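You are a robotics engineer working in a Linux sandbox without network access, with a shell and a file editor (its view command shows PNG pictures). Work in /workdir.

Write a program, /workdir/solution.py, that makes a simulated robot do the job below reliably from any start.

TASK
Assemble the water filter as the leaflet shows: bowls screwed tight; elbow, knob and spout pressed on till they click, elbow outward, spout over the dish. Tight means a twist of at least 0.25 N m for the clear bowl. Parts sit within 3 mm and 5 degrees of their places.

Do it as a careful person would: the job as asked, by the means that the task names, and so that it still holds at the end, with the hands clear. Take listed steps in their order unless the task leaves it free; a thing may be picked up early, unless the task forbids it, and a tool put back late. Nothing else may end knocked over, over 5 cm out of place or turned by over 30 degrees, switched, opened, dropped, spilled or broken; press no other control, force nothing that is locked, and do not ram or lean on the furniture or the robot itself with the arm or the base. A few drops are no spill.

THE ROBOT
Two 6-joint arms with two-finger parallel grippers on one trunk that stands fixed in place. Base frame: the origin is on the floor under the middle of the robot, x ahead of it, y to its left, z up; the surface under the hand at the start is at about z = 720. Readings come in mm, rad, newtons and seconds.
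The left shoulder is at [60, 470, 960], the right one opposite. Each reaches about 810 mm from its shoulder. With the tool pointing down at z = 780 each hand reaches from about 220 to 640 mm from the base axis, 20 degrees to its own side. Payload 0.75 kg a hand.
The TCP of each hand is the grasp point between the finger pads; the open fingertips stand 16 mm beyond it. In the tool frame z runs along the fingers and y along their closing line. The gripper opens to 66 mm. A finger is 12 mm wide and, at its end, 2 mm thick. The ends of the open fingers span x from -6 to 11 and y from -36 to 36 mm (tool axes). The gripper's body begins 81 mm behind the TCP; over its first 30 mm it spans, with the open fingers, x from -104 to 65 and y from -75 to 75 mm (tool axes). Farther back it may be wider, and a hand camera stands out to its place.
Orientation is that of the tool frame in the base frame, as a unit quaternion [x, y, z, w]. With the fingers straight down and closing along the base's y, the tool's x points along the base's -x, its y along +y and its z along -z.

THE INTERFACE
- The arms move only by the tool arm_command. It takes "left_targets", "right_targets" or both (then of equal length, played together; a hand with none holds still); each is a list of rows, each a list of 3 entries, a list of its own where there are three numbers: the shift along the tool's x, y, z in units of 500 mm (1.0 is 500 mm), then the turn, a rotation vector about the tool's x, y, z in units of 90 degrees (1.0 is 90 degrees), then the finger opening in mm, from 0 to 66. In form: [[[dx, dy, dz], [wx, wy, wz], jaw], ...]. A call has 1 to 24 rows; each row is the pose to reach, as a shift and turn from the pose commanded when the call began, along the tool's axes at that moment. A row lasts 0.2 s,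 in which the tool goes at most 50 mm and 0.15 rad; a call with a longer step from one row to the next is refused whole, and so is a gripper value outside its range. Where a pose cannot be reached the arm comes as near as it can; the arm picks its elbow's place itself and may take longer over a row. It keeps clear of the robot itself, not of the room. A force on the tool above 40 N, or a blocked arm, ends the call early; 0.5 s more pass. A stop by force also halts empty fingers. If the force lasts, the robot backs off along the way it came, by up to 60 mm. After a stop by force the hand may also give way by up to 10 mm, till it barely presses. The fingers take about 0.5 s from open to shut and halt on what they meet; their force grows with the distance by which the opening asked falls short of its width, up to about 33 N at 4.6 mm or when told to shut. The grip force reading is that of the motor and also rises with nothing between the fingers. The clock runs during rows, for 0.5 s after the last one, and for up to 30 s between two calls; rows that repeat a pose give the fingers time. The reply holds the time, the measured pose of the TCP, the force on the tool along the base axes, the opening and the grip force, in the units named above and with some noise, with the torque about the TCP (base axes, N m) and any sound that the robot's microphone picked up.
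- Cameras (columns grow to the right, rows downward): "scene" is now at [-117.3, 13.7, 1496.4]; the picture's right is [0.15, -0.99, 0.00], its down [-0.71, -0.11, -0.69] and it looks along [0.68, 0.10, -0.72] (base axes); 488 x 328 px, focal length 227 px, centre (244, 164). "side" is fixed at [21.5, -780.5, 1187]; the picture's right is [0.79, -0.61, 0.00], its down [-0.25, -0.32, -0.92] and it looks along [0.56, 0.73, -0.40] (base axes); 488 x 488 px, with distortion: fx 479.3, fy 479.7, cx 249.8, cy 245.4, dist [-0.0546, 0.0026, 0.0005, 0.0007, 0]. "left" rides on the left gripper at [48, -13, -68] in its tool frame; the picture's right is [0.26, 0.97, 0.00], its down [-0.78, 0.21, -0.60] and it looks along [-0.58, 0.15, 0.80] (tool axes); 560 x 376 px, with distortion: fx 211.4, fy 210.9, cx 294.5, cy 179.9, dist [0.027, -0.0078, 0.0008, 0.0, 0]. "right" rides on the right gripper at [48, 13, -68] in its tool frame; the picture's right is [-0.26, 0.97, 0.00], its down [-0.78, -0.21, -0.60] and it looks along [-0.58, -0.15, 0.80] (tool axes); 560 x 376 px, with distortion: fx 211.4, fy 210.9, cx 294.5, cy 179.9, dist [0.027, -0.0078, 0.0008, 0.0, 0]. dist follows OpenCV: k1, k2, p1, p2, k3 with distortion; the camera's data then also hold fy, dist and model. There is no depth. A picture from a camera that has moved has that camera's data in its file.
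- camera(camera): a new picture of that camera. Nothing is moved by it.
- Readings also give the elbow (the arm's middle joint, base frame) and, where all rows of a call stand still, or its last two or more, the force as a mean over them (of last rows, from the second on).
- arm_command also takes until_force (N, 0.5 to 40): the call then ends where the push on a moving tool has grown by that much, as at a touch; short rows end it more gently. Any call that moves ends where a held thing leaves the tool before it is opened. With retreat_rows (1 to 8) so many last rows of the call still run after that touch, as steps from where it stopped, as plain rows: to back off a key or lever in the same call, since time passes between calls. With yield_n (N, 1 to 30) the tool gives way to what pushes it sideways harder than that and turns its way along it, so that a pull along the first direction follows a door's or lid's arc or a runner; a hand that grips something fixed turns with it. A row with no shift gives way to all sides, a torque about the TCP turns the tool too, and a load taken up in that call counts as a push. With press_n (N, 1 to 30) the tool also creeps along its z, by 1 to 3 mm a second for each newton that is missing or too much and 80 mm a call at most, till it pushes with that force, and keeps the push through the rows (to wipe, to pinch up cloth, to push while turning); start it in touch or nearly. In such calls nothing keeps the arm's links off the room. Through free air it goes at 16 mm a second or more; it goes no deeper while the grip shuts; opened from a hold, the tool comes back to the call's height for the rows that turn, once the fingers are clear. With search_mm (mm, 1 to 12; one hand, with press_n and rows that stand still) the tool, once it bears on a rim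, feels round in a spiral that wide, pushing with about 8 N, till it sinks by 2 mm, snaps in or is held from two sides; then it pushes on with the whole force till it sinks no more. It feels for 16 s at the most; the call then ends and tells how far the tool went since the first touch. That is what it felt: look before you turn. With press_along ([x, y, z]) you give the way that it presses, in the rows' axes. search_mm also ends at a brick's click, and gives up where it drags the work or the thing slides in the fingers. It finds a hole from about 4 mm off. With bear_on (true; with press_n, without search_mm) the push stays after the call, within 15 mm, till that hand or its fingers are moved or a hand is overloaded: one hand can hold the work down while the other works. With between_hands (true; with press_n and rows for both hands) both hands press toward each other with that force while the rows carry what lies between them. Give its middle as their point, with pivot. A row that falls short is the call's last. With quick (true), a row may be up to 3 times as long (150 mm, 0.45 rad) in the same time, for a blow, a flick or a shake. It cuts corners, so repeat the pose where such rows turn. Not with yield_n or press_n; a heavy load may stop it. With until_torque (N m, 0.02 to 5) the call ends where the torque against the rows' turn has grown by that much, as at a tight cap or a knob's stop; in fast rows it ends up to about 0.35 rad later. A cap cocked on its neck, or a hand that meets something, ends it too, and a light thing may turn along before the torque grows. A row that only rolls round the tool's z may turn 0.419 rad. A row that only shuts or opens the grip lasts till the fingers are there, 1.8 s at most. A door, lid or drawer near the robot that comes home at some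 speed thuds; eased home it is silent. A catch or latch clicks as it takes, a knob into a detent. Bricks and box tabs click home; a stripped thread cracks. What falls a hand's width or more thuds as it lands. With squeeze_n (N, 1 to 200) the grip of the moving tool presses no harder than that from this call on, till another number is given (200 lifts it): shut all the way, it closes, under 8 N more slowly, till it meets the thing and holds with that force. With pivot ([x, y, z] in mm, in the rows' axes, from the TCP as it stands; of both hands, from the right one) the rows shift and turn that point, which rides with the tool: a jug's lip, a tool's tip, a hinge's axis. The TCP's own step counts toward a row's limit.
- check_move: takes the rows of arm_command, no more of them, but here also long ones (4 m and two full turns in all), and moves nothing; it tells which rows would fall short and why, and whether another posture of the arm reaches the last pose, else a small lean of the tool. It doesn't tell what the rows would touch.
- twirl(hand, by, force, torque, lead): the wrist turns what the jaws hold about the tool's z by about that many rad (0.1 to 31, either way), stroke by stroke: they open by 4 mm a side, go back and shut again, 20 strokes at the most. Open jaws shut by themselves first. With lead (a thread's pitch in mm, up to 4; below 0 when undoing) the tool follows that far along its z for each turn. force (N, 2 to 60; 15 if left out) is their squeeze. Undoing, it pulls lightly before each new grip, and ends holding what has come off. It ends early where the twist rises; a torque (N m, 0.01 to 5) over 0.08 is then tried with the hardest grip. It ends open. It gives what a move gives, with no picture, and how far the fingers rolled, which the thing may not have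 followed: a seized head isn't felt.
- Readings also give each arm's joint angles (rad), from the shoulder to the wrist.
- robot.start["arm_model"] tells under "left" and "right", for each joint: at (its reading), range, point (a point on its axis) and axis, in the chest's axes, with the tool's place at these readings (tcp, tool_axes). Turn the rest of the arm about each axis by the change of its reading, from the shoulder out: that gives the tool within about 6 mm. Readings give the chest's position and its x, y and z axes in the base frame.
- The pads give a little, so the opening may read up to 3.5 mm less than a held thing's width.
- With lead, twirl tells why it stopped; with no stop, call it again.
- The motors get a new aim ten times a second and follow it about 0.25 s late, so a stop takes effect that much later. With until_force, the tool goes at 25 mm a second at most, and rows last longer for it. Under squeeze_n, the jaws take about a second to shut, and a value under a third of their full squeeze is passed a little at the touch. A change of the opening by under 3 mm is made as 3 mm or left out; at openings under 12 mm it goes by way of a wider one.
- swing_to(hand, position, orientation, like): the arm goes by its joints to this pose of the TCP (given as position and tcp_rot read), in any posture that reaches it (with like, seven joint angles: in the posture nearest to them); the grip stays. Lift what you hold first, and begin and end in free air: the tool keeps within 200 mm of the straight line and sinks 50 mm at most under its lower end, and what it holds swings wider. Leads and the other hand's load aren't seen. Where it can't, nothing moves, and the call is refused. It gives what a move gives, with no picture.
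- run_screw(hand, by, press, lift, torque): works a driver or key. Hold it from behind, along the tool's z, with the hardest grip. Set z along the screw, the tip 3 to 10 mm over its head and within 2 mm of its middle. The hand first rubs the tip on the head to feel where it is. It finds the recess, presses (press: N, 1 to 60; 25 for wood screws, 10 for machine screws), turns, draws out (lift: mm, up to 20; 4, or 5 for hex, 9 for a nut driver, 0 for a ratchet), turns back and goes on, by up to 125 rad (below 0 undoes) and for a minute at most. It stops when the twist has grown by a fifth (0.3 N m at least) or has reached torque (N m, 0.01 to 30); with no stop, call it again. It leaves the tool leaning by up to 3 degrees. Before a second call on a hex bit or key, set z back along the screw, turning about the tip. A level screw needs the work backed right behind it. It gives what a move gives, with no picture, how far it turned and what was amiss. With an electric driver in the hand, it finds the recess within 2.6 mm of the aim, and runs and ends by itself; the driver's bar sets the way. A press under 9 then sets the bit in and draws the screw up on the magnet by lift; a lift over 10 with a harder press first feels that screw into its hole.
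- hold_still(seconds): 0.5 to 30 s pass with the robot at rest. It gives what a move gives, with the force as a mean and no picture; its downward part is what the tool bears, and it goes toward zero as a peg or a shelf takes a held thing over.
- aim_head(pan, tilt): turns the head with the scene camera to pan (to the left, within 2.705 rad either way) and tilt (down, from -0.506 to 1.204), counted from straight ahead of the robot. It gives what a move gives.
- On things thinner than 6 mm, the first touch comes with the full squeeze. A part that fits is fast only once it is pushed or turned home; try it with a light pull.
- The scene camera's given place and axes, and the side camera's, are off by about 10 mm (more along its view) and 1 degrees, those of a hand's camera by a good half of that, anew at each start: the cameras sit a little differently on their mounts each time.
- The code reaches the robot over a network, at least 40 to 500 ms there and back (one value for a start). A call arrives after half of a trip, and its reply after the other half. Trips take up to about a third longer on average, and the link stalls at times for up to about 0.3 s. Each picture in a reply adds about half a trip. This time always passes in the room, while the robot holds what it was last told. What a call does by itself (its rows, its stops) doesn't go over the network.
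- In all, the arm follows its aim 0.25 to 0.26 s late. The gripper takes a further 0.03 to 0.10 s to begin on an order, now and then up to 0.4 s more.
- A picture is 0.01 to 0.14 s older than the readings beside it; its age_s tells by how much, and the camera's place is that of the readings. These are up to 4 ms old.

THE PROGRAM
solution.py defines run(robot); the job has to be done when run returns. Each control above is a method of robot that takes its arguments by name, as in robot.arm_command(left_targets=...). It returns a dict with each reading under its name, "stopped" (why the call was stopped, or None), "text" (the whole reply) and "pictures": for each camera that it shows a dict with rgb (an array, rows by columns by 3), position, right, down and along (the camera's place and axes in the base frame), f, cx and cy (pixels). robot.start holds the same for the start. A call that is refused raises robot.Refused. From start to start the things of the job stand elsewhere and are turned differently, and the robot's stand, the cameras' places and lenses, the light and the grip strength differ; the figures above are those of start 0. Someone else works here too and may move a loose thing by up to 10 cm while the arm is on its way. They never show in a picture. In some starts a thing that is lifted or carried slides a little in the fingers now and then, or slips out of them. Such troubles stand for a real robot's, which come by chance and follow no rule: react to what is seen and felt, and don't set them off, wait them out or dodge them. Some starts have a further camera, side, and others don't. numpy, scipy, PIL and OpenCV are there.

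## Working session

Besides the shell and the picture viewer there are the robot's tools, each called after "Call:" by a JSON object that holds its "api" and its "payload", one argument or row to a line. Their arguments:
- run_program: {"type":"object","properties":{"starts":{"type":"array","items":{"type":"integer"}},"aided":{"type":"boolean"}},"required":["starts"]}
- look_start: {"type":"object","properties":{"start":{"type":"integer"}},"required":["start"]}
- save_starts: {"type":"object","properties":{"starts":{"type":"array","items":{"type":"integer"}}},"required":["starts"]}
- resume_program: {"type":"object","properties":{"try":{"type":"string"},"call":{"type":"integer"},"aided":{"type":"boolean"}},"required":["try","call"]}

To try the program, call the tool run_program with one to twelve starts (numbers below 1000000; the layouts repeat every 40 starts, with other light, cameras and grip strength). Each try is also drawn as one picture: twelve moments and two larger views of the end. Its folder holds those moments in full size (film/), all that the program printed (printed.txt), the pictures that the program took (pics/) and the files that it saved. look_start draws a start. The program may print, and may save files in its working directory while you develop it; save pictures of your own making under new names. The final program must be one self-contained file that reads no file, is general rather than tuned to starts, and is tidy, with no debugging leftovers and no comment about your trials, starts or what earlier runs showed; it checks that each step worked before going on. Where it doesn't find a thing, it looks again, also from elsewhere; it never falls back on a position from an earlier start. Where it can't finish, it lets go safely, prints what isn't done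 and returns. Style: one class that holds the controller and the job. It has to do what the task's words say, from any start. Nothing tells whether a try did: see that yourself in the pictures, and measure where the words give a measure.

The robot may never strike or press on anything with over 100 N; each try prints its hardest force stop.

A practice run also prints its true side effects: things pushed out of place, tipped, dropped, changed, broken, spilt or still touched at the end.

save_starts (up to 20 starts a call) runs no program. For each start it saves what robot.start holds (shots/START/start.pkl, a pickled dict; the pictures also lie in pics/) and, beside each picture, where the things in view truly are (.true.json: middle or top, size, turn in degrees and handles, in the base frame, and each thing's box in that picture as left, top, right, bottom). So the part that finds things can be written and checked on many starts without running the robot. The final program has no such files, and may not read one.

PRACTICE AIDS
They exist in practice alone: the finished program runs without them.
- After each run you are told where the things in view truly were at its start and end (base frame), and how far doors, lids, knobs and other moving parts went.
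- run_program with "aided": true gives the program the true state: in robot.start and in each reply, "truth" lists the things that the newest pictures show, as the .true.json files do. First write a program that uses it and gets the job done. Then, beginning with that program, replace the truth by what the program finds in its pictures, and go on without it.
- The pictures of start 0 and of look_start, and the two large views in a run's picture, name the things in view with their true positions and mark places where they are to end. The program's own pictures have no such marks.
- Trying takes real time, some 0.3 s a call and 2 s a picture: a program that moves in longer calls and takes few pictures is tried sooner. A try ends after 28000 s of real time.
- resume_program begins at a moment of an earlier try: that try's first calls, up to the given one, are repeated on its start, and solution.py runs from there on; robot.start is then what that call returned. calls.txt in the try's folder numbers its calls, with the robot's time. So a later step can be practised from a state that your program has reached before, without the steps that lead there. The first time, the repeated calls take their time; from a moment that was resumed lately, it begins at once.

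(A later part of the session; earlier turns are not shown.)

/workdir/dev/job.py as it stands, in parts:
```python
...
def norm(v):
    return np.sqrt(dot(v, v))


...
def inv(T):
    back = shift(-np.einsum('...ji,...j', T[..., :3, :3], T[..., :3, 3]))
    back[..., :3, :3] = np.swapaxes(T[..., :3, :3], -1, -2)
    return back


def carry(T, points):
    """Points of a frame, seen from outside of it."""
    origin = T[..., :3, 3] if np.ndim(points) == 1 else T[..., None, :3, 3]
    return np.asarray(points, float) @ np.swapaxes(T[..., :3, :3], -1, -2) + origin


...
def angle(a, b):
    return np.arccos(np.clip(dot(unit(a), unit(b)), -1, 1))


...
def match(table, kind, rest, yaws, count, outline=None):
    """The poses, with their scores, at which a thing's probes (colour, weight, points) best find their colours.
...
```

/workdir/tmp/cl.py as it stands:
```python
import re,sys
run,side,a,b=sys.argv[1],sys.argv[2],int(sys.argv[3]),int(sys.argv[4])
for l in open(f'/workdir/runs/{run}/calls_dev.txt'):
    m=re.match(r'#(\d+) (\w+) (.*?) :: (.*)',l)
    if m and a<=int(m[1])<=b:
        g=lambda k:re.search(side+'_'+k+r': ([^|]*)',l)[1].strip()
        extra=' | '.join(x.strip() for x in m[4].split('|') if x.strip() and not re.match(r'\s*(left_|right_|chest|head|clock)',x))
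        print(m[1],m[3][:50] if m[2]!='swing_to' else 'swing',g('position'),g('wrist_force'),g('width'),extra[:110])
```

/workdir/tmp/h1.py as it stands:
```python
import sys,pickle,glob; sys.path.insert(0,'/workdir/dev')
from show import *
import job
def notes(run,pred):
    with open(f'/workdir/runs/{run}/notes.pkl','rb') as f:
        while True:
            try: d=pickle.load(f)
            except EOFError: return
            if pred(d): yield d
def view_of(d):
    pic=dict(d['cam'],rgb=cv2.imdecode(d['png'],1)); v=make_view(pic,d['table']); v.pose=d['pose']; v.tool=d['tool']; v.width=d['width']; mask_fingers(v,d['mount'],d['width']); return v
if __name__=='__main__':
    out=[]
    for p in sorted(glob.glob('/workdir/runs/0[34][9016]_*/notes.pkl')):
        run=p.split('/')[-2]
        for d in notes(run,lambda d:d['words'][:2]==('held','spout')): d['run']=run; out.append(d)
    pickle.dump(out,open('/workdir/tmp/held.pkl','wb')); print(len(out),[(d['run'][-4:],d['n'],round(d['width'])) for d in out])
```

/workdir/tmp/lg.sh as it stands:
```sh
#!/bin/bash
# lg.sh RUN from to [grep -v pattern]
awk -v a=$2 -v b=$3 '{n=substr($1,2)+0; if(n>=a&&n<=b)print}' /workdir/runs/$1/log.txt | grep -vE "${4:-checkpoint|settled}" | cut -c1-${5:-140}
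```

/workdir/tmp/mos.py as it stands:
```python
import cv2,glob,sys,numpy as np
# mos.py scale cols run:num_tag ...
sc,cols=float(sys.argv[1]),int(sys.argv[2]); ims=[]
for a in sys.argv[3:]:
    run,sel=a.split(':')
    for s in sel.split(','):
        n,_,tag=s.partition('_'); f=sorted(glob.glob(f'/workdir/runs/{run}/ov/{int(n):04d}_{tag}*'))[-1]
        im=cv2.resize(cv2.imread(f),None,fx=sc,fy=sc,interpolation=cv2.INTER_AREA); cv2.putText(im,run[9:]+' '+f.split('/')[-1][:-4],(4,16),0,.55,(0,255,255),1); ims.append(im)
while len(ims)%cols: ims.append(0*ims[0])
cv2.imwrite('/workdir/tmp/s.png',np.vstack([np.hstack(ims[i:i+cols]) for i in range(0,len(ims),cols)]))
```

View /workdir/tmp/s.png

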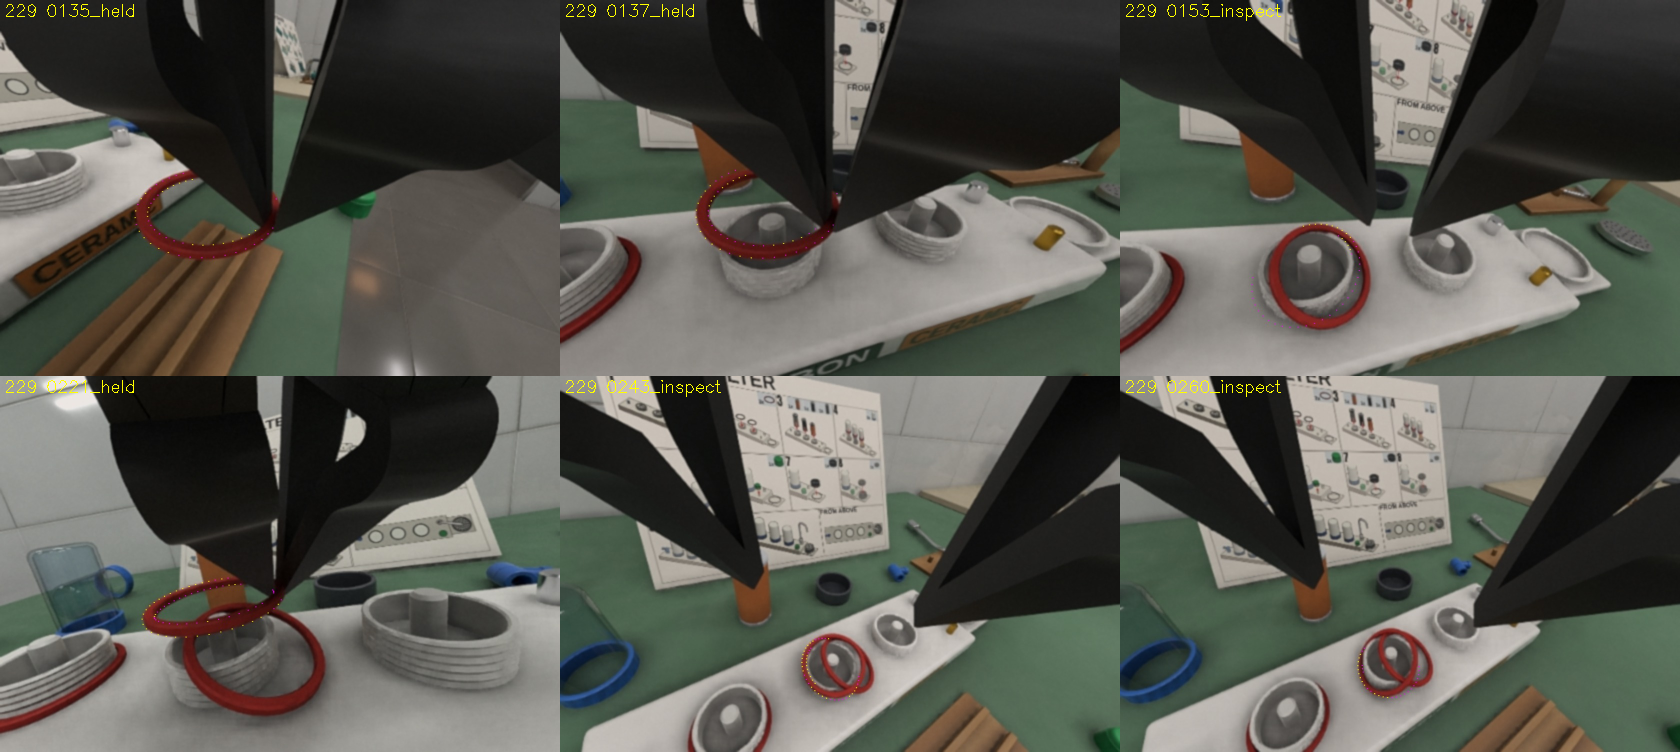

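```bash
cd /workdir && cat > tmp/g1.py <<'EOF'
from h1 import *
D=[]
for p in sorted(glob.glob('/workdir/runs/048_*/notes.pkl')):
    run=p.split('/')[-2]
    for d in notes(run,lambda d:d['words'][1]=='ring' and d['words'][0] in('held','close')): d['run']=run; D.append(d)
pickle.dump(D,open('/workdir/tmp/rings.pkl','wb'))
for d in D:
    if d['run'].endswith('229'):
        tr=[t for t in d['truth'] if 'ring' in t['name']]; c=carry(d['fit'],2*Z); t=min(tr,key=lambda t:norm(np.array(t['centre'])-c))
        b=[t for t in d['truth'] if 'base' in t['name']]
        print(d['n'],d['words'][0],round(d['words'][2],2),'fit-truth',(c-t['centre']).round(1),'tilt',np.degrees(angle(d['fit'][:3,2],Z)).round(1),t['tilt'],'base',(d['base'][:2,3]-b[0]['centre'][:2]).round(1) if b else '', 'tool',d['tool'][:3,3].round(),d['tool'][:3,2].round(2))
EOF
cd tmp; python3 g1.py; grep -h "held ring" ../runs/04[68]_*/log.txt | awk '{print $4}' | sort -n | tr '\n' ' '; echo; grep -h -B0 -A0 "gripped \[[0-4]\." ../runs/04[68]_*/log.txt | awk '{print $3}' | sort | tr '\n' ' '
```

```text
97 close 0.99 fit-truth [-7.5  5.9 -1.6] tilt 0.9 0 base [-5.8  6.7] tool [359.  62. 805.] [ 0.02 -0.01 -1.  ]
99 close 0.93 fit-truth [-7.4  6.2 -1.7] tilt 1.5 0 base [-5.8  6.7] tool [356.  60. 766.] [ 0.01 -0.02 -1.  ]
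106 held 0.77 fit-truth [-7.3  7.6 -1. ] tilt 0.9 0 base [-5.8  6.7] tool [360.  62. 783.] [ 0.03 -0.02 -1.  ]
108 held 0.6 fit-truth [-6.6  7.6 -2.6] tilt 0.4 1 base [-5.8  6.7] tool [458.  67. 793.] [ 0.03 -0.04 -1.  ]
127 close 0.97 fit-truth [-4.2  5.4 -0.2] tilt 0.3 0 base [-6.6  7.5] tool [324. -80. 798.] [ 0.06 -0.34 -0.94]
129 close 0.91 fit-truth [-4.3  5.9 -0. ] tilt 0.9 0 base [-6.6  7.5] tool [328. -89. 769.] [ 0.06 -0.34 -0.94]
135 held 0.46 fit-truth [-4.2  5.3 -1.4] tilt 0.4 1 base [-6.6  7.5] tool [330. -97. 788.] [ 0.04 -0.34 -0.94]
137 held 0.48 fit-truth [-4.3  7.6 -0.6] tilt 5.6 3 base [-6.6  7.5] tool [453. -17. 794.] [ 0.3  -0.17 -0.94]
183 close 0.69 fit-truth [-6.3  7.2 -1.1] tilt 25.8 25 base [-5.9  7.8] tool [432.   6. 825.] [ 0.65  0.14 -0.75]
185 close 0.59 fit-truth [-5.9  7.2 -1.2] tilt 25.7 25 base [-5.9  7.8] tool [451.   9. 803.] [ 0.63  0.15 -0.76]
212 close 0.94 fit-truth [-5.9  6.2 -0.2] tilt 0.9 0 base [-5.7  7.3] tool [323. -38. 789.] [ 0.62  0.17 -0.76]
214 close 0.69 fit-truth [-6.   6.1  0.2] tilt 1.7 0 base [-5.7  7.3] tool [340. -34. 762.] [ 0.62  0.18 -0.76]
219 held 0.57 fit-truth [-5.6  7.6 -1. ] tilt 1.0 2 base [-5.7  7.3] tool [357. -28. 784.] [ 0.63  0.2  -0.75]
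221 held 0.49 fit-truth [-6.   7.9 -1.7] tilt 2.2 2 base [-5.7  7.3] tool [472. -25. 791.] [ 0.63  0.18 -0.75]
404 close 0.51 fit-truth [-6.2  4.7 -2.3] tilt 18.4 23 base [-6.   6.6] tool [486.   5. 830.] [ 0.09 -0.33 -0.94]
429 close 0.52 fit-truth [-5.9  5.5 -2.2] tilt 20.0 23 base [-5.7  6.9] tool [484.   3. 828.] [ 0.1  -0.3  -0.95]
452 close 0.75 fit-truth [-5.7  5.9  0.3] tilt 22.2 23 base [-5.9  6.8] tool [483. -36. 822.] [ 0.05  0.51 -0.86]
454 close 0.68 fit-truth [-6.1  6.3 -0.4] tilt 22.1 23 base [-5.9  6.8] tool [486. -21. 803.] [ 0.05  0.51 -0.86]
487 close 0.79 fit-truth [-6.9  7.7 -1.3] tilt 27.7 28 base [-5.8  6.6] tool [474.  18. 832.] [ 0.22 -0.09 -0.97]
489 close 0.77 fit-truth [-7.5  7.9 -0.9] tilt 28.7 28 base [-5.8  6.6] tool [481.  19. 806.] [ 0.26 -0.08 -0.96]
518 close 0.84 fit-truth [-6.7  9.1 -0.1] tilt 30.5 32 base [-5.4  6.7] tool [452.  59. 820.] [-0.04 -0.73 -0.68]
520 close 0.77 fit-truth [-6.7  8.7 -0.2] tilt 30.2 32 base [-5.4  6.7] tool [450.  33. 803.] [-0.05 -0.71 -0.7 ]
0.46 0.46 0.48 0.49 0.49 0.51 0.52 0.52 0.53 0.53 0.55 0.55 0.56 0.56 0.56 0.57 0.57 0.57 0.57 0.58 0.58 0.58 0.58 0.59 0.59 0.59 0.59 0.59 0.60 0.60 0.60 0.60 0.61 0.61 0.62 0.62 0.62 0.62 0.62 0.62 0.62 0.62 0.63 0.63 0.63 0.63 0.63 0.63 0.64 0.64 0.64 0.64 0.64 0.65 0.65 0.66 0.66 0.67 0.67 0.67 0.67 0.67 0.68 0.68 0.69 0.69 0.69 0.70 0.70 0.70 0.70 0.70 0.71 0.71 0.71 0.72 0.72 0.72 0.73 0.73 0.73 0.74 0.74 0.74 0.74 0.74 0.74 0.75 0.75 0.75 0.75 0.75 0.75 0.75 0.75 0.75 0.76 0.76 0.76 0.76 0.77 0.77 0.77 0.78 0.78 0.79 0.79 0.80 0.80 0.81 0.81 0.81 0.81 0.82 0.82 0.84 0.87 0.88 0.88 0.89 
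                                                                 [0.00] [0.00] [0.00] [0.00] [0.00] [0.00] [1.80] [2.20] [2.50] [2.80] [2.90] [3.0] [3.1] [3.1] [3.1] [3.2] [3.2] [3.2] [3.3] [3.3] [3.3] [3.3] [3.3] [3.3] [3.3] [3.4] [3.4] [3.4] [3.4] [3.4] [3.4] [3.4] [3.5] [3.5] [3.5] [3.5] [3.5] [3.5] [3.5] [3.5] [3.5] [3.5] [3.5] [3.5] [3.5] [3.5] [3.5] [3.5] [3.5] [3.6] [3.6] [3.6] [3.6] [3.6] [3.6] [3.6] [3.6] [3.6] [3.6] [3.7] [3.7] [3.7] [3.7] [3.7] [3.7] [3.7] 
```

```bash
cd /workdir
grep -n "step 13" runs/048_start23[03]/log.txt; n=$(grep "step 13" runs/048_start230/log.txt | cut -d' ' -f1 | tr -d '#'); sh tmp/lg.sh 048_start230 $n 1100 "checkpoint|settled| base " 140 | uniq | head -60
```

```text
runs/048_start230/log.txt:436:#758 checkpoint step 13
runs/048_start233/log.txt:497:#953 checkpoint step 13
#758 inspect grid 0.90 44 [-0.25 1.09 0.58 -0.05 -0.34 -0.01]
#758 move spout right 7.96 4.41 2.50 8 False
#760 close spout 0.54 85 [-3.9 0.45 2.20 -0.56 1.72 0.16]
#762 close spout 0.60 102 [0.44 0.46 -0.41 -0.21 -0.61 0.23]
#766 gripped [8.3] [33.1]
#768 held spout 0.56 72 [1.14 7.7 0.24 2.64 -0.49 -2.03] [8.3]
#770 held spout 0.63 79 [-0.97 -0.08 0.54 -0.28 0.42 -0.41] [8.3]
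#777 move spout right 2.07 38.50 54.00 20 True
#779 close spout 0.81 52 [0.12 0.21 -6.8 -0.06 -1.06 0.05]
#781 close spout 0.68 39 [0.29 0.09 -0.71 0.08 -0.22 0.01]
#784 gripped [20.7] [33.2]
#786 held spout 0.57 29 [0.29 0.61 0.40 -0.65 -0.48 0.21] [20.7]
#789 held spout 0.43 22 [0.20 1.11 0.00 0.19 -0.45 0.14] [20.7]
#792 lowered spout [-0.65 -0.00 20.3 0.44 -0.13 0.01] [-3.4 -1.20 1.10] None
#794 lowered spout [-2.87 -1.95 9.3 0.10 0.25 0.09] [-5.3 -3.3 6.2] None
#795 lowered spout [-2.30 -9.0 -0.86 0.26 -0.37 1.32] [-9.0 -3.8 4.8] None
#796 lowered spout [-7.6 -16.7 -2.81 -0.56 0.72 1.30] [-0.70 4.3 4.5] None
#800 held spout 0.21 11 [0.01 0.71 -0.03 0.06 -0.21 0.07] [20.7]
#804 lowered spout [-0.60 0.02 20.7 -0.32 0.15 -0.06] [-1.30 -1.30 2.50] None
#806 lowered spout [-0.87 -1.66 12.7 -0.86 0.01 -0.08] [-2.20 -1.60 4.4] None
#807 lowered spout [-12.4 8.1 5.5 -1.22 0.24 -0.35] [-0.90 -0.40 2.60] stopped in row 7 (right hand): it sank and bears again, or is held fr
#808 lowered spout [-16.4 2.10 4.2 -2.02 1.56 0.25] [0.00 1.00 6.0] None
#812 held spout 0.33 17 [0.14 -0.44 0.23 -0.93 -0.47 0.15] [20.7]
#818 lowered spout [-0.27 -0.19 21.0 -0.11 -0.45 -0.05] [4.8 -0.40 1.40] None
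#820 lowered spout [-0.89 -2.96 12.8 -0.94 -0.18 0.26] [-0.90 -3.5 4.2] None
#821 lowered spout [-5.0 7.6 7.5 -1.03 0.32 2.41] [-0.20 0.00 3.2] None
#822 lowered spout [-5.5 6.7 5.4 -1.03 0.61 2.98] [1.10 -0.40 6.4] None
#833 inspect spout 0.31 147 [-0.01 0.01 0.68 -0.12 -0.29 -74.9]
#855 found spout 0.77 0.54 [429.9 83.7 762.3 1.70 0.04 0.07]
#855 trouble no hand can bring the spout to its seat
#911 found spout 0.79 0.56 [423.4 -143.6 753.2 -1.53 -0.08 -0.03]
#911 move spout right 8.26 37.70 32.50 8 False
#913 close spout 0.49 41 [-1.64 -0.13 -6.7 -0.51 1.25 0.00]
#915 close spout 0.54 46 [-0.39 0.42 -0.50 -0.60 -0.09 0.12]
#918 gripped [0.00] [25.8]
#918 trouble the fingers missed the spout
#939 found spout 0.68 0.48 [415.8 81.8 759.1 1.61 0.11 0.04]
#939 trouble no hand can bring the spout to its seat
#957 found spout 0.84 0.64 [499.2 -137.5 771.8 -0.03 2.24 2.12]
#957 move spout right 5.66 7.54 7.50 20 False
#961 close spout 0.77 44 [4.8 0.56 3.2 0.15 -3.7 0.20]
#963 close spout 0.76 42 [0.21 -0.00 -1.26 -0.02 0.02 -0.00]
#970 gripped [20.7] [32.9]
#972 held spout 0.59 26 [0.21 0.53 -0.42 0.55 -0.77 -0.13] [20.7]
#972 trouble there is no free way for the arm
#1042 found spout 0.76 0.54 [510.7 -136.5 753.7 -0.05 -2.02 -2.25]
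#1042 move spout right 7.20 25.06 15.50 8 False
#1044 close spout 0.55 52 [0.78 0.07 -0.30 -0.03 0.02 0.04]
#1046 close spout 0.52 44 [0.90 -0.24 0.06 0.08 -0.68 -0.17]
#1048 gripped [0.00] [25.7]
#1048 trouble the fingers missed the spout
#1072 found spout 0.77 0.59 [499.7 90.7 763.8 -0.08 2.23 -2.00]
#1072 trouble no hand can bring the spout to its seat
```

```bash
cd /workdir && n=$(grep "step 13" runs/048_start233/log.txt | cut -d' ' -f1 | tr -d '#'); sh tmp/lg.sh 048_start233 $n 1600 "checkpoint|settled| base " 140 | uniq | head -70
```

```text
#953 inspect grid 0.70 38 [0.59 0.61 0.94 -0.11 0.10 -0.07]
#953 move spout right 1.59 41.31 54.00 20 True
#955 close spout 0.75 45 [-1.80 -0.23 7.1 0.19 0.46 -0.04]
#957 close spout 0.82 50 [-0.35 -1.24 0.22 0.40 0.81 -0.07]
#960 gripped [20.4] [32.8]
#962 held spout 0.40 23 [0.08 3.5 -0.52 1.27 0.25 -0.03] [20.4]
#965 held spout 0.26 15 [-0.15 -0.61 0.05 -0.12 0.49 -0.16] [20.4]
#968 lowered spout [0.15 -0.02 21.4 0.26 0.11 0.42] [-3.4 -1.40 0.60] None
#970 lowered spout [-1.68 -5.2 16.0 -0.20 0.41 0.52] [-3.4 -0.40 5.2] None
#971 lowered spout [1.19 -8.8 8.5 -0.89 0.32 0.74] [-0.30 0.20 -0.40] stopped in row 7 (right hand): it sank and bears again, or is held fro
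#972 lowered spout [1.15 -10.0 7.4 -0.79 0.74 1.34] [-5.4 -5.2 6.2] None
#973 trouble the load has slipped out of the fingers
#1033 found spout 0.76 0.55 [428.3 -231.7 755.3 -1.65 -0.08 -0.05]
#1033 move spout right 13.70 33.85 34.36 8 False
#1035 close spout 0.34 30 [3.8 0.02 2.27 0.26 -1.82 -0.16]
#1035 trouble the spout is not where it was
#1174 found spout 0.77 0.59 [509.1 -63.7 756.6 -0.19 -2.31 -2.09]
#1174 trouble no hand can bring the spout to its seat
#1229 found spout 0.76 0.57 [428.2 -254.9 756.6 -1.67 -0.02 -0.01]
#1229 move spout right 6.08 19.58 22.50 20 False
#1231 close spout 0.34 30 [5.0 -0.22 2.82 0.04 -2.53 -0.24]
#1231 trouble the spout is not where it was
#1370 found spout 0.76 0.56 [510.3 -14.7 759.4 0.19 2.26 -2.14]
#1370 trouble no hand can bring the spout to its seat
#1506 found spout 1.01 1.00 [506.8 -318.4 726.6 0.01 -2.25 -2.17]
#1506 trouble no hand can bring the spout to its seat
```

```bash
cd /workdir && python3 tmp/mos.py 0.5 3 048_start230:786_held,789_held,800_held,812_held 048_start233:962_held,965_held
```

```text
(no output)
```

View /workdir/tmp/s.png

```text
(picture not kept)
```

```bash
cd /workdir && cat > tmp/g2.py <<'EOF'
from h1 import *
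D=[]
for p in sorted(glob.glob('/workdir/runs/048_*/notes.pkl')):
    run=p.split('/')[-2]
    for d in notes(run,lambda d:d['words'][1]=='spout' and d['words'][0] in('held','close')): d['run']=run; D.append(d)
pickle.dump(D,open('/workdir/tmp/spouts.pkl','wb'))
for d in D:
    if d['words'][0]=='held' and d['width']>15:
        t=[t for t in d['truth'] if 'spout' in t['name']]
        G=inv(d['fit'])@d['tool']
        print(d['run'][-3:],d['n'],round(d['words'][2],2),'fit tilt',np.degrees(angle(d['fit'][:3,2],Z)).round(),'true',t[0]['tilt'] if t else None,'tool z in spout',G[:3,2].round(2),'y',G[:3,1].round(2),'tool tilt',np.degrees(angle(d['tool'][:3,2],-Z)).round(), 'tool y_z',d['tool'][2,1].round(2))
EOF
cd tmp; python3 g2.py
```

```text
221 775 0.71 fit tilt 91.0 true 90 tool z in spout [-0.   -0.75 -0.67] y [ 1. -0. -0.] tool tilt 43.0 tool y_z 0.0
221 778 0.59 fit tilt 2.0 true 2 tool z in spout [ 0.02 -0.75 -0.66] y [1.   0.   0.02] tool tilt 48.0 tool y_z -0.02
227 716 0.84 fit tilt 90.0 true 89 tool z in spout [ 0.   -1.   -0.09] y [-1.    0.   -0.01] tool tilt 5.0 tool y_z 0.02
227 719 0.5 fit tilt 92.0 true 91 tool z in spout [ 0.   -0.99 -0.1 ] y [-1.   -0.   -0.01] tool tilt 8.0 tool y_z 0.0
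227 739 0.58 fit tilt 90.0 true 93 tool z in spout [-0.01 -0.73 -0.69] y [-1.   -0.    0.01] tool tilt 44.0 tool y_z -0.0
227 742 0.65 fit tilt 1.0 true 3 tool z in spout [-0.02 -0.73 -0.69] y [-1.    0.    0.02] tool tilt 46.0 tool y_z 0.01
228 866 0.65 fit tilt 96.0 true 93 tool z in spout [-0.26 -0.95  0.2 ] y [-0.97  0.26 -0.01] tool tilt 16.0 tool y_z 0.25
228 869 0.71 fit tilt 93.0 true 90 tool z in spout [-0.26 -0.95  0.2 ] y [-0.97  0.26 -0.01] tool tilt 18.0 tool y_z 0.26
228 886 0.65 fit tilt 94.0 true 93 tool z in spout [-0.01 -0.83 -0.56] y [ 1.   -0.01 -0.01] tool tilt 38.0 tool y_z -0.0
228 889 0.65 fit tilt 0.0 true 1 tool z in spout [-0.01 -0.82 -0.57] y [ 1.   -0.01 -0.01] tool tilt 55.0 tool y_z -0.01
230 786 0.57 fit tilt 92.0 true 93 tool z in spout [-0.01 -0.8  -0.6 ] y [-1.    0.    0.01] tool tilt 39.0 tool y_z 0.0
230 789 0.43 fit tilt 1.0 true 3 tool z in spout [-0.01 -0.8  -0.6 ] y [-1.    0.01  0.01] tool tilt 53.0 tool y_z 0.01
230 800 0.21 fit tilt 1.0 true 57 tool z in spout [-0.02 -0.8  -0.6 ] y [-1.    0.01  0.02] tool tilt 53.0 tool y_z 0.01
230 812 0.33 fit tilt 1.0 true 59 tool z in spout [-0.02 -0.79 -0.61] y [-1.    0.01  0.02] tool tilt 53.0 tool y_z 0.01
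230 972 0.59 fit tilt 94.0 true 100 tool z in spout [ 0.   -0.98  0.18] y [-1.    0.    0.02] tool tilt 8.0 tool y_z 0.06
231 723 0.71 fit tilt 94.0 true 94 tool z in spout [-0.25 -0.95  0.19] y [ 0.97 -0.25 -0.  ] tool tilt 8.0 tool y_z -0.07
231 725 0.74 fit tilt 93.0 true 92 tool z in spout [-0.25 -0.95  0.19] y [ 0.97 -0.25 -0.01] tool tilt 17.0 tool y_z -0.25
231 741 0.77 fit tilt 95.0 true 93 tool z in spout [ 0.01 -0.83 -0.56] y [1.   0.01 0.01] tool tilt 39.0 tool y_z 0.01
231 744 0.82 fit tilt 0.0 true 2 tool z in spout [ 0.01 -0.82 -0.58] y [1.   0.01 0.  ] tool tilt 55.0 tool y_z 0.0
232 775 0.7 fit tilt 93.0 true 93 tool z in spout [-0.01 -0.81 -0.59] y [-1.    0.    0.02] tool tilt 39.0 tool y_z 0.02
232 777 0.52 fit tilt 1.0 true 1 tool z in spout [-0.  -0.8 -0.6] y [-1.    0.    0.01] tool tilt 53.0 tool y_z 0.02
232 788 0.42 fit tilt 2.0 true 3 tool z in spout [-0.01 -0.81 -0.58] y [-1.    0.    0.01] tool tilt 53.0 tool y_z 0.01
232 800 0.41 fit tilt 1.0 true 3 tool z in spout [-0.01 -0.82 -0.57] y [-1.    0.    0.02] tool tilt 54.0 tool y_z 0.01
233 962 0.4 fit tilt 97.0 true 110 tool z in spout [ 0.   -0.82 -0.57] y [-1.  0. -0.] tool tilt 42.0 tool y_z -0.03
233 965 0.26 fit tilt 1.0 true 22 tool z in spout [ 0.01 -0.82 -0.57] y [-1.   -0.   -0.01] tool tilt 55.0 tool y_z -0.0
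234 841 0.57 fit tilt 90.0 true 89 tool z in spout [-0.01 -0.98  0.18] y [-1.    0.01 -0.02] tool tilt 11.0 tool y_z 0.0
234 844 0.64 fit tilt 93.0 true 91 tool z in spout [-0.01 -0.98  0.19] y [-1.    0.01 -0.  ] tool tilt 8.0 tool y_z 0.01
234 863 0.77 fit tilt 91.0 true 93 tool z in spout [-0.01 -0.79 -0.62] y [ 1.   -0.01 -0.01] tool tilt 39.0 tool y_z -0.01
234 866 0.7 fit tilt 0.0 true 2 tool z in spout [-0.01 -0.78 -0.62] y [ 1.   -0.01 -0.01] tool tilt 52.0 tool y_z -0.01
238 795 0.61 fit tilt 94.0 true 93 tool z in spout [ 0.01 -0.98  0.2 ] y [ 1.    0.01 -0.02] tool tilt 7.0 tool y_z -0.02
238 797 0.74 fit tilt 94.0 true 92 tool z in spout [ 0.02 -0.98  0.21] y [ 1.    0.01 -0.02] tool tilt 9.0 tool y_z 0.01
238 813 0.54 fit tilt 89.0 true 93 tool z in spout [ 0.01 -0.83 -0.56] y [1.   0.   0.02] tool tilt 33.0 tool y_z 0.01
238 815 0.61 fit tilt 0.0 true 5 tool z in spout [ 0.01 -0.83 -0.56] y [1.   0.   0.01] tool tilt 56.0 tool y_z 0.02
```

```bash
cd /workdir
cat > tmp/l4.py <<'EOF'
import glob,re,sys
for r in sorted(sum([glob.glob(f'/workdir/runs/{p}_start*') for p in sys.argv[2:]],[])):
    out=[];last=None
    for l in open(r+'/log.txt'):
        m=re.match(r'#(\d+) lowered ('+sys.argv[1]+r') \[(.*?)\] \[(.*?)\] (None|stopped)',l)
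        if m and m[1]!=last:
            v=list(map(float,m[3].split())); n=int(m[1])
            if v[2]>{'s':17,'e':17,'k':17}.get(m[2][0] if m[2]!='sediment' else 'c',26) and (last is None or n-int(last)>2) and '048' in r: out.append('|')
            else: out.append(('| ' if '048' not in r and (last is None or n-int(last)>2) else '')+f"{v[0]:.0f},{v[1]:.0f},{v[2]:.0f}"+('s' if m[5]=='stopped' else ''))
            last=m[1]
    print(r[-4:],' '.join(out))
EOF
python3 tmp/l4.py spout 039 041 046 048; python3 tmp/l4.py 'sediment|carbon|ceramic' 048;  python3 tmp/l4.py 'elbow|knob' 048
```

```text
t155 | 1,-1,13 -2,2,-1s -2,1,-2
t156 | -0,-2,6 -3,-0,-5
t157 | 1,-1,13 2,-0,7s 1,1,0
t159 | -2,-3,12 -2,-4,11 | 2,-2,9 2,-1,4s 2,-0,0
t180 | -1,-1,6 -2,-1,-1
t182 | -0,-0,15 -2,4,0s -3,3,-0
t183 
t184 | -1,2,-0 -1,1,-1
t185 | 0,-2,15 2,-2,14 | 1,1,14 2,2,5s 2,3,2
t186 | 0,-1,15 -2,-1,1s -2,-1,-1
1005 | 0,-2,-0 0,-3,-1
1006 | -2,0,6 -3,-0,-1
1007 | 1,-2,12 1,1,-1s -1,1,-2
1008 
1009 | -0,-3,12 -2,2,-1s -2,0,-2
t200 | 1,2,-5 -1,1,-10
t201 | -1,-1,12 0,-3,7s 0,-1,3
t202 
t203 | 1,-1,13 0,1,-1s -0,1,-2
t204 | -1,-1,5 -1,-1,-1
t210 | 3,-1,18 2,8,11s | 0,2,18 1,8,11s | 1,-1,21 2,8,13s | -0,-1,2 -0,-0,0
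t211 | -3,-0,14 2,2,1s 1,2,-1
t212 | -1,-1,12 -1,-0,6s -3,-0,0
t213 | -1,0,0 -1,0,-0
t214 
t215 | -0,-0,1 -2,-2,-7
t216 | 0,-2,7 -1,-2,0
t217 | 1,1,-4 0,-1,-8
t218 | -0,-0,2 -2,2,-10
t219 | 0,0,-4 -1,0,-7
t221 | -2,-2,14 2,1,0s 1,-0,-0
t227 | -2,-1,10 1,3,-3s 0,4,-5
t228 | -2,1,1 -3,0,-0
t229 
t230 | -3,-2,9 -2,-9,-1 -8,-17,-3 | -1,-2,13 -12,8,6s -16,2,4 | -1,-3,13 -5,8,8 -6,7,5
t231 | -2,-2,13 -0,2,0s -2,2,-2
t232 | -1,-2,12 2,-12,11 | -3,-2,11 2,-12,11 | -1,-2,12 1,3,-2s -1,1,-3
t233 | -2,-5,16 1,-9,8s 1,-10,7
t234 | 1,-1,14 2,-2,1s 2,-2,0
t238 | 0,0,15 0,-2,5s 0,-1,0
t221 | 1,-0,1 | 1,-1,1 | 1,-1,23 2,-4,2s
t227 | -0,-0,4 | 0,-1,20 2,-1,-2s | -0,1,9
t228 | -1,-0,6 | -0,-1,9 | -0,1,23 -1,1,-1s
t229 
t230 | 0,0,3 | -1,-1,16 -1,-0,-1 | 0,-0,1
t231 | 0,-1,3 | 0,0,-0 | -2,3,23 3,5,-1s
t232 | -1,-0,1 | 0,-0,2 | -1,-1,15 -2,-3,-0
t233 | 0,-0,-1 | -2,-1,22 -1,-4,22 | 0,-1,22 2,-2,22 | -2,-1,22 -1,-3,22 | 0,-2,11 -0,-1,-0 | 2,-2,1
t234 | -1,1,6 | -2,-2,22 -4,-4,-2s 1,1,26 -1,-3,23 0,-5,1s
t238 | -1,1,0 | -2,-0,9 | 1,-0,4
t221 | 0,0,-0 | 1,-1,9 1,-0,-3s
t227 | -4,-1,14 -0,-2,1s | 0,-0,12 -1,0,0s
t228 | 0,1,14 0,-2,0s | -1,-1,13 1,1,-1
t229 
t230 | -1,0,14 -2,0,2s | -1,0,1
t231 | -2,0,9 -2,4,1 | 0,0,0
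t232 | 0,0,13 -1,0,1s | 2,-1,14 0,2,0s
t233 | -0,-1,12 1,-1,-3s | -0,0,4
t234 | 0,-1,14 0,1,1s | 1,-1,14 0,2,0s
t238 | -1,-1,1 | -2,-0,15 0,1,1s
```

```bash
cd /workdir && ls runs/048_start233/film | head -20; ls runs/048_start233/pics | head -3; python3 - <<'EOF'
import cv2,glob,numpy as np
fs=sorted(glob.glob('/workdir/runs/048_start231/film/*.png')); print([cv2.imread(f).shape for f in fs][:3],fs[-4:])
EOF
python3 tmp/cl.py 048_start233 right 966 975 | cut -c1-200
```

```text
00_0s.png
01_48s.png
02_101s.png
03_241s.png
04_408s.png
05_643s.png
06_887s.png
07_1096s.png
08_1351s.png
09_1856s.png
10_2283s.png
11_2713s.png
000_left.json
000_left.png
000_right.json
[(400, 640, 3), (400, 640, 3), (400, 640, 3)] ['/workdir/runs/048_start231/film/08_821s.png', '/workdir/runs/048_start231/film/09_964s.png', '/workdir/runs/048_start231/film/10_1187s.png', '/workdir/runs/048_start231/film/11_1354s.png']
966 {'right_targets': 1} [497.5, -216.4, 797.6] [-0.7, -0.2, -3.3] 20.4 right joints allow a turn about the tool's z of: [2.094, -3.84]
967 {'right_targets': 1} [499.3, -213.8, 800.5] [-2.9, 0.4, -0.7] 20.4 right joints allow a turn about the tool's z of: [2.094, -3.84]
968 {'right_targets': 1} [497.8, -214.3, 795.4] [-3.4, -1.4, 0.6] 20.4 right joints allow a turn about the tool's z of: [2.094, -3.84]
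969 {'right_targets': 5} [499.7, -209.7, 790.1] [-3.0, 0.4, 5.6] 20.4 right joints allow a turn about the tool's z of: [2.094, -3.84]
970 {'right_targets': 9, 'press_n': 4, 'press_along':  [499.8, -209.4, 790.0] [-3.4, -0.4, 5.2] 20.4 right joints allow a turn about the tool's z of: [2.094, -3.84]
971 {'right_targets': 7, 'press_n': 4, 'press_along':  [497.2, -205.9, 782.5] [-0.3, 0.2, -0.4] 20.1 right joints allow a turn about the tool's z of: [2.094, -3.84] | the right tool went since the fir
972 {'right_targets': 13, 'press_n': 6, 'press_along': [497.2, -204.7, 781.4] [-5.4, -5.2, 6.2] 20.1 right joints allow a turn about the tool's z of: [2.094, -3.84]
973 {'right_targets': 4} [494.3, -206.5, 797.1] [1.1, 0.2, -0.4] 0.0 right joints allow a turn about the tool's z of: [2.094, -3.84] | stopped in row 4 (right hand): the held thin
974 {'right_targets': 1} [493.8, -206.7, 796.7] [-1.0, -0.8, 0.5] 10.9 right joints allow a turn about the tool's z of: [2.094, -3.84]
975 {'right_targets': 5} [494.4, -233.0, 821.5] [4.2, 1.3, -3.5] 10.9 right joints allow a turn about the tool's z of: [2.094, -3.84]
```

View /workdir/runs/048_start233/film.png

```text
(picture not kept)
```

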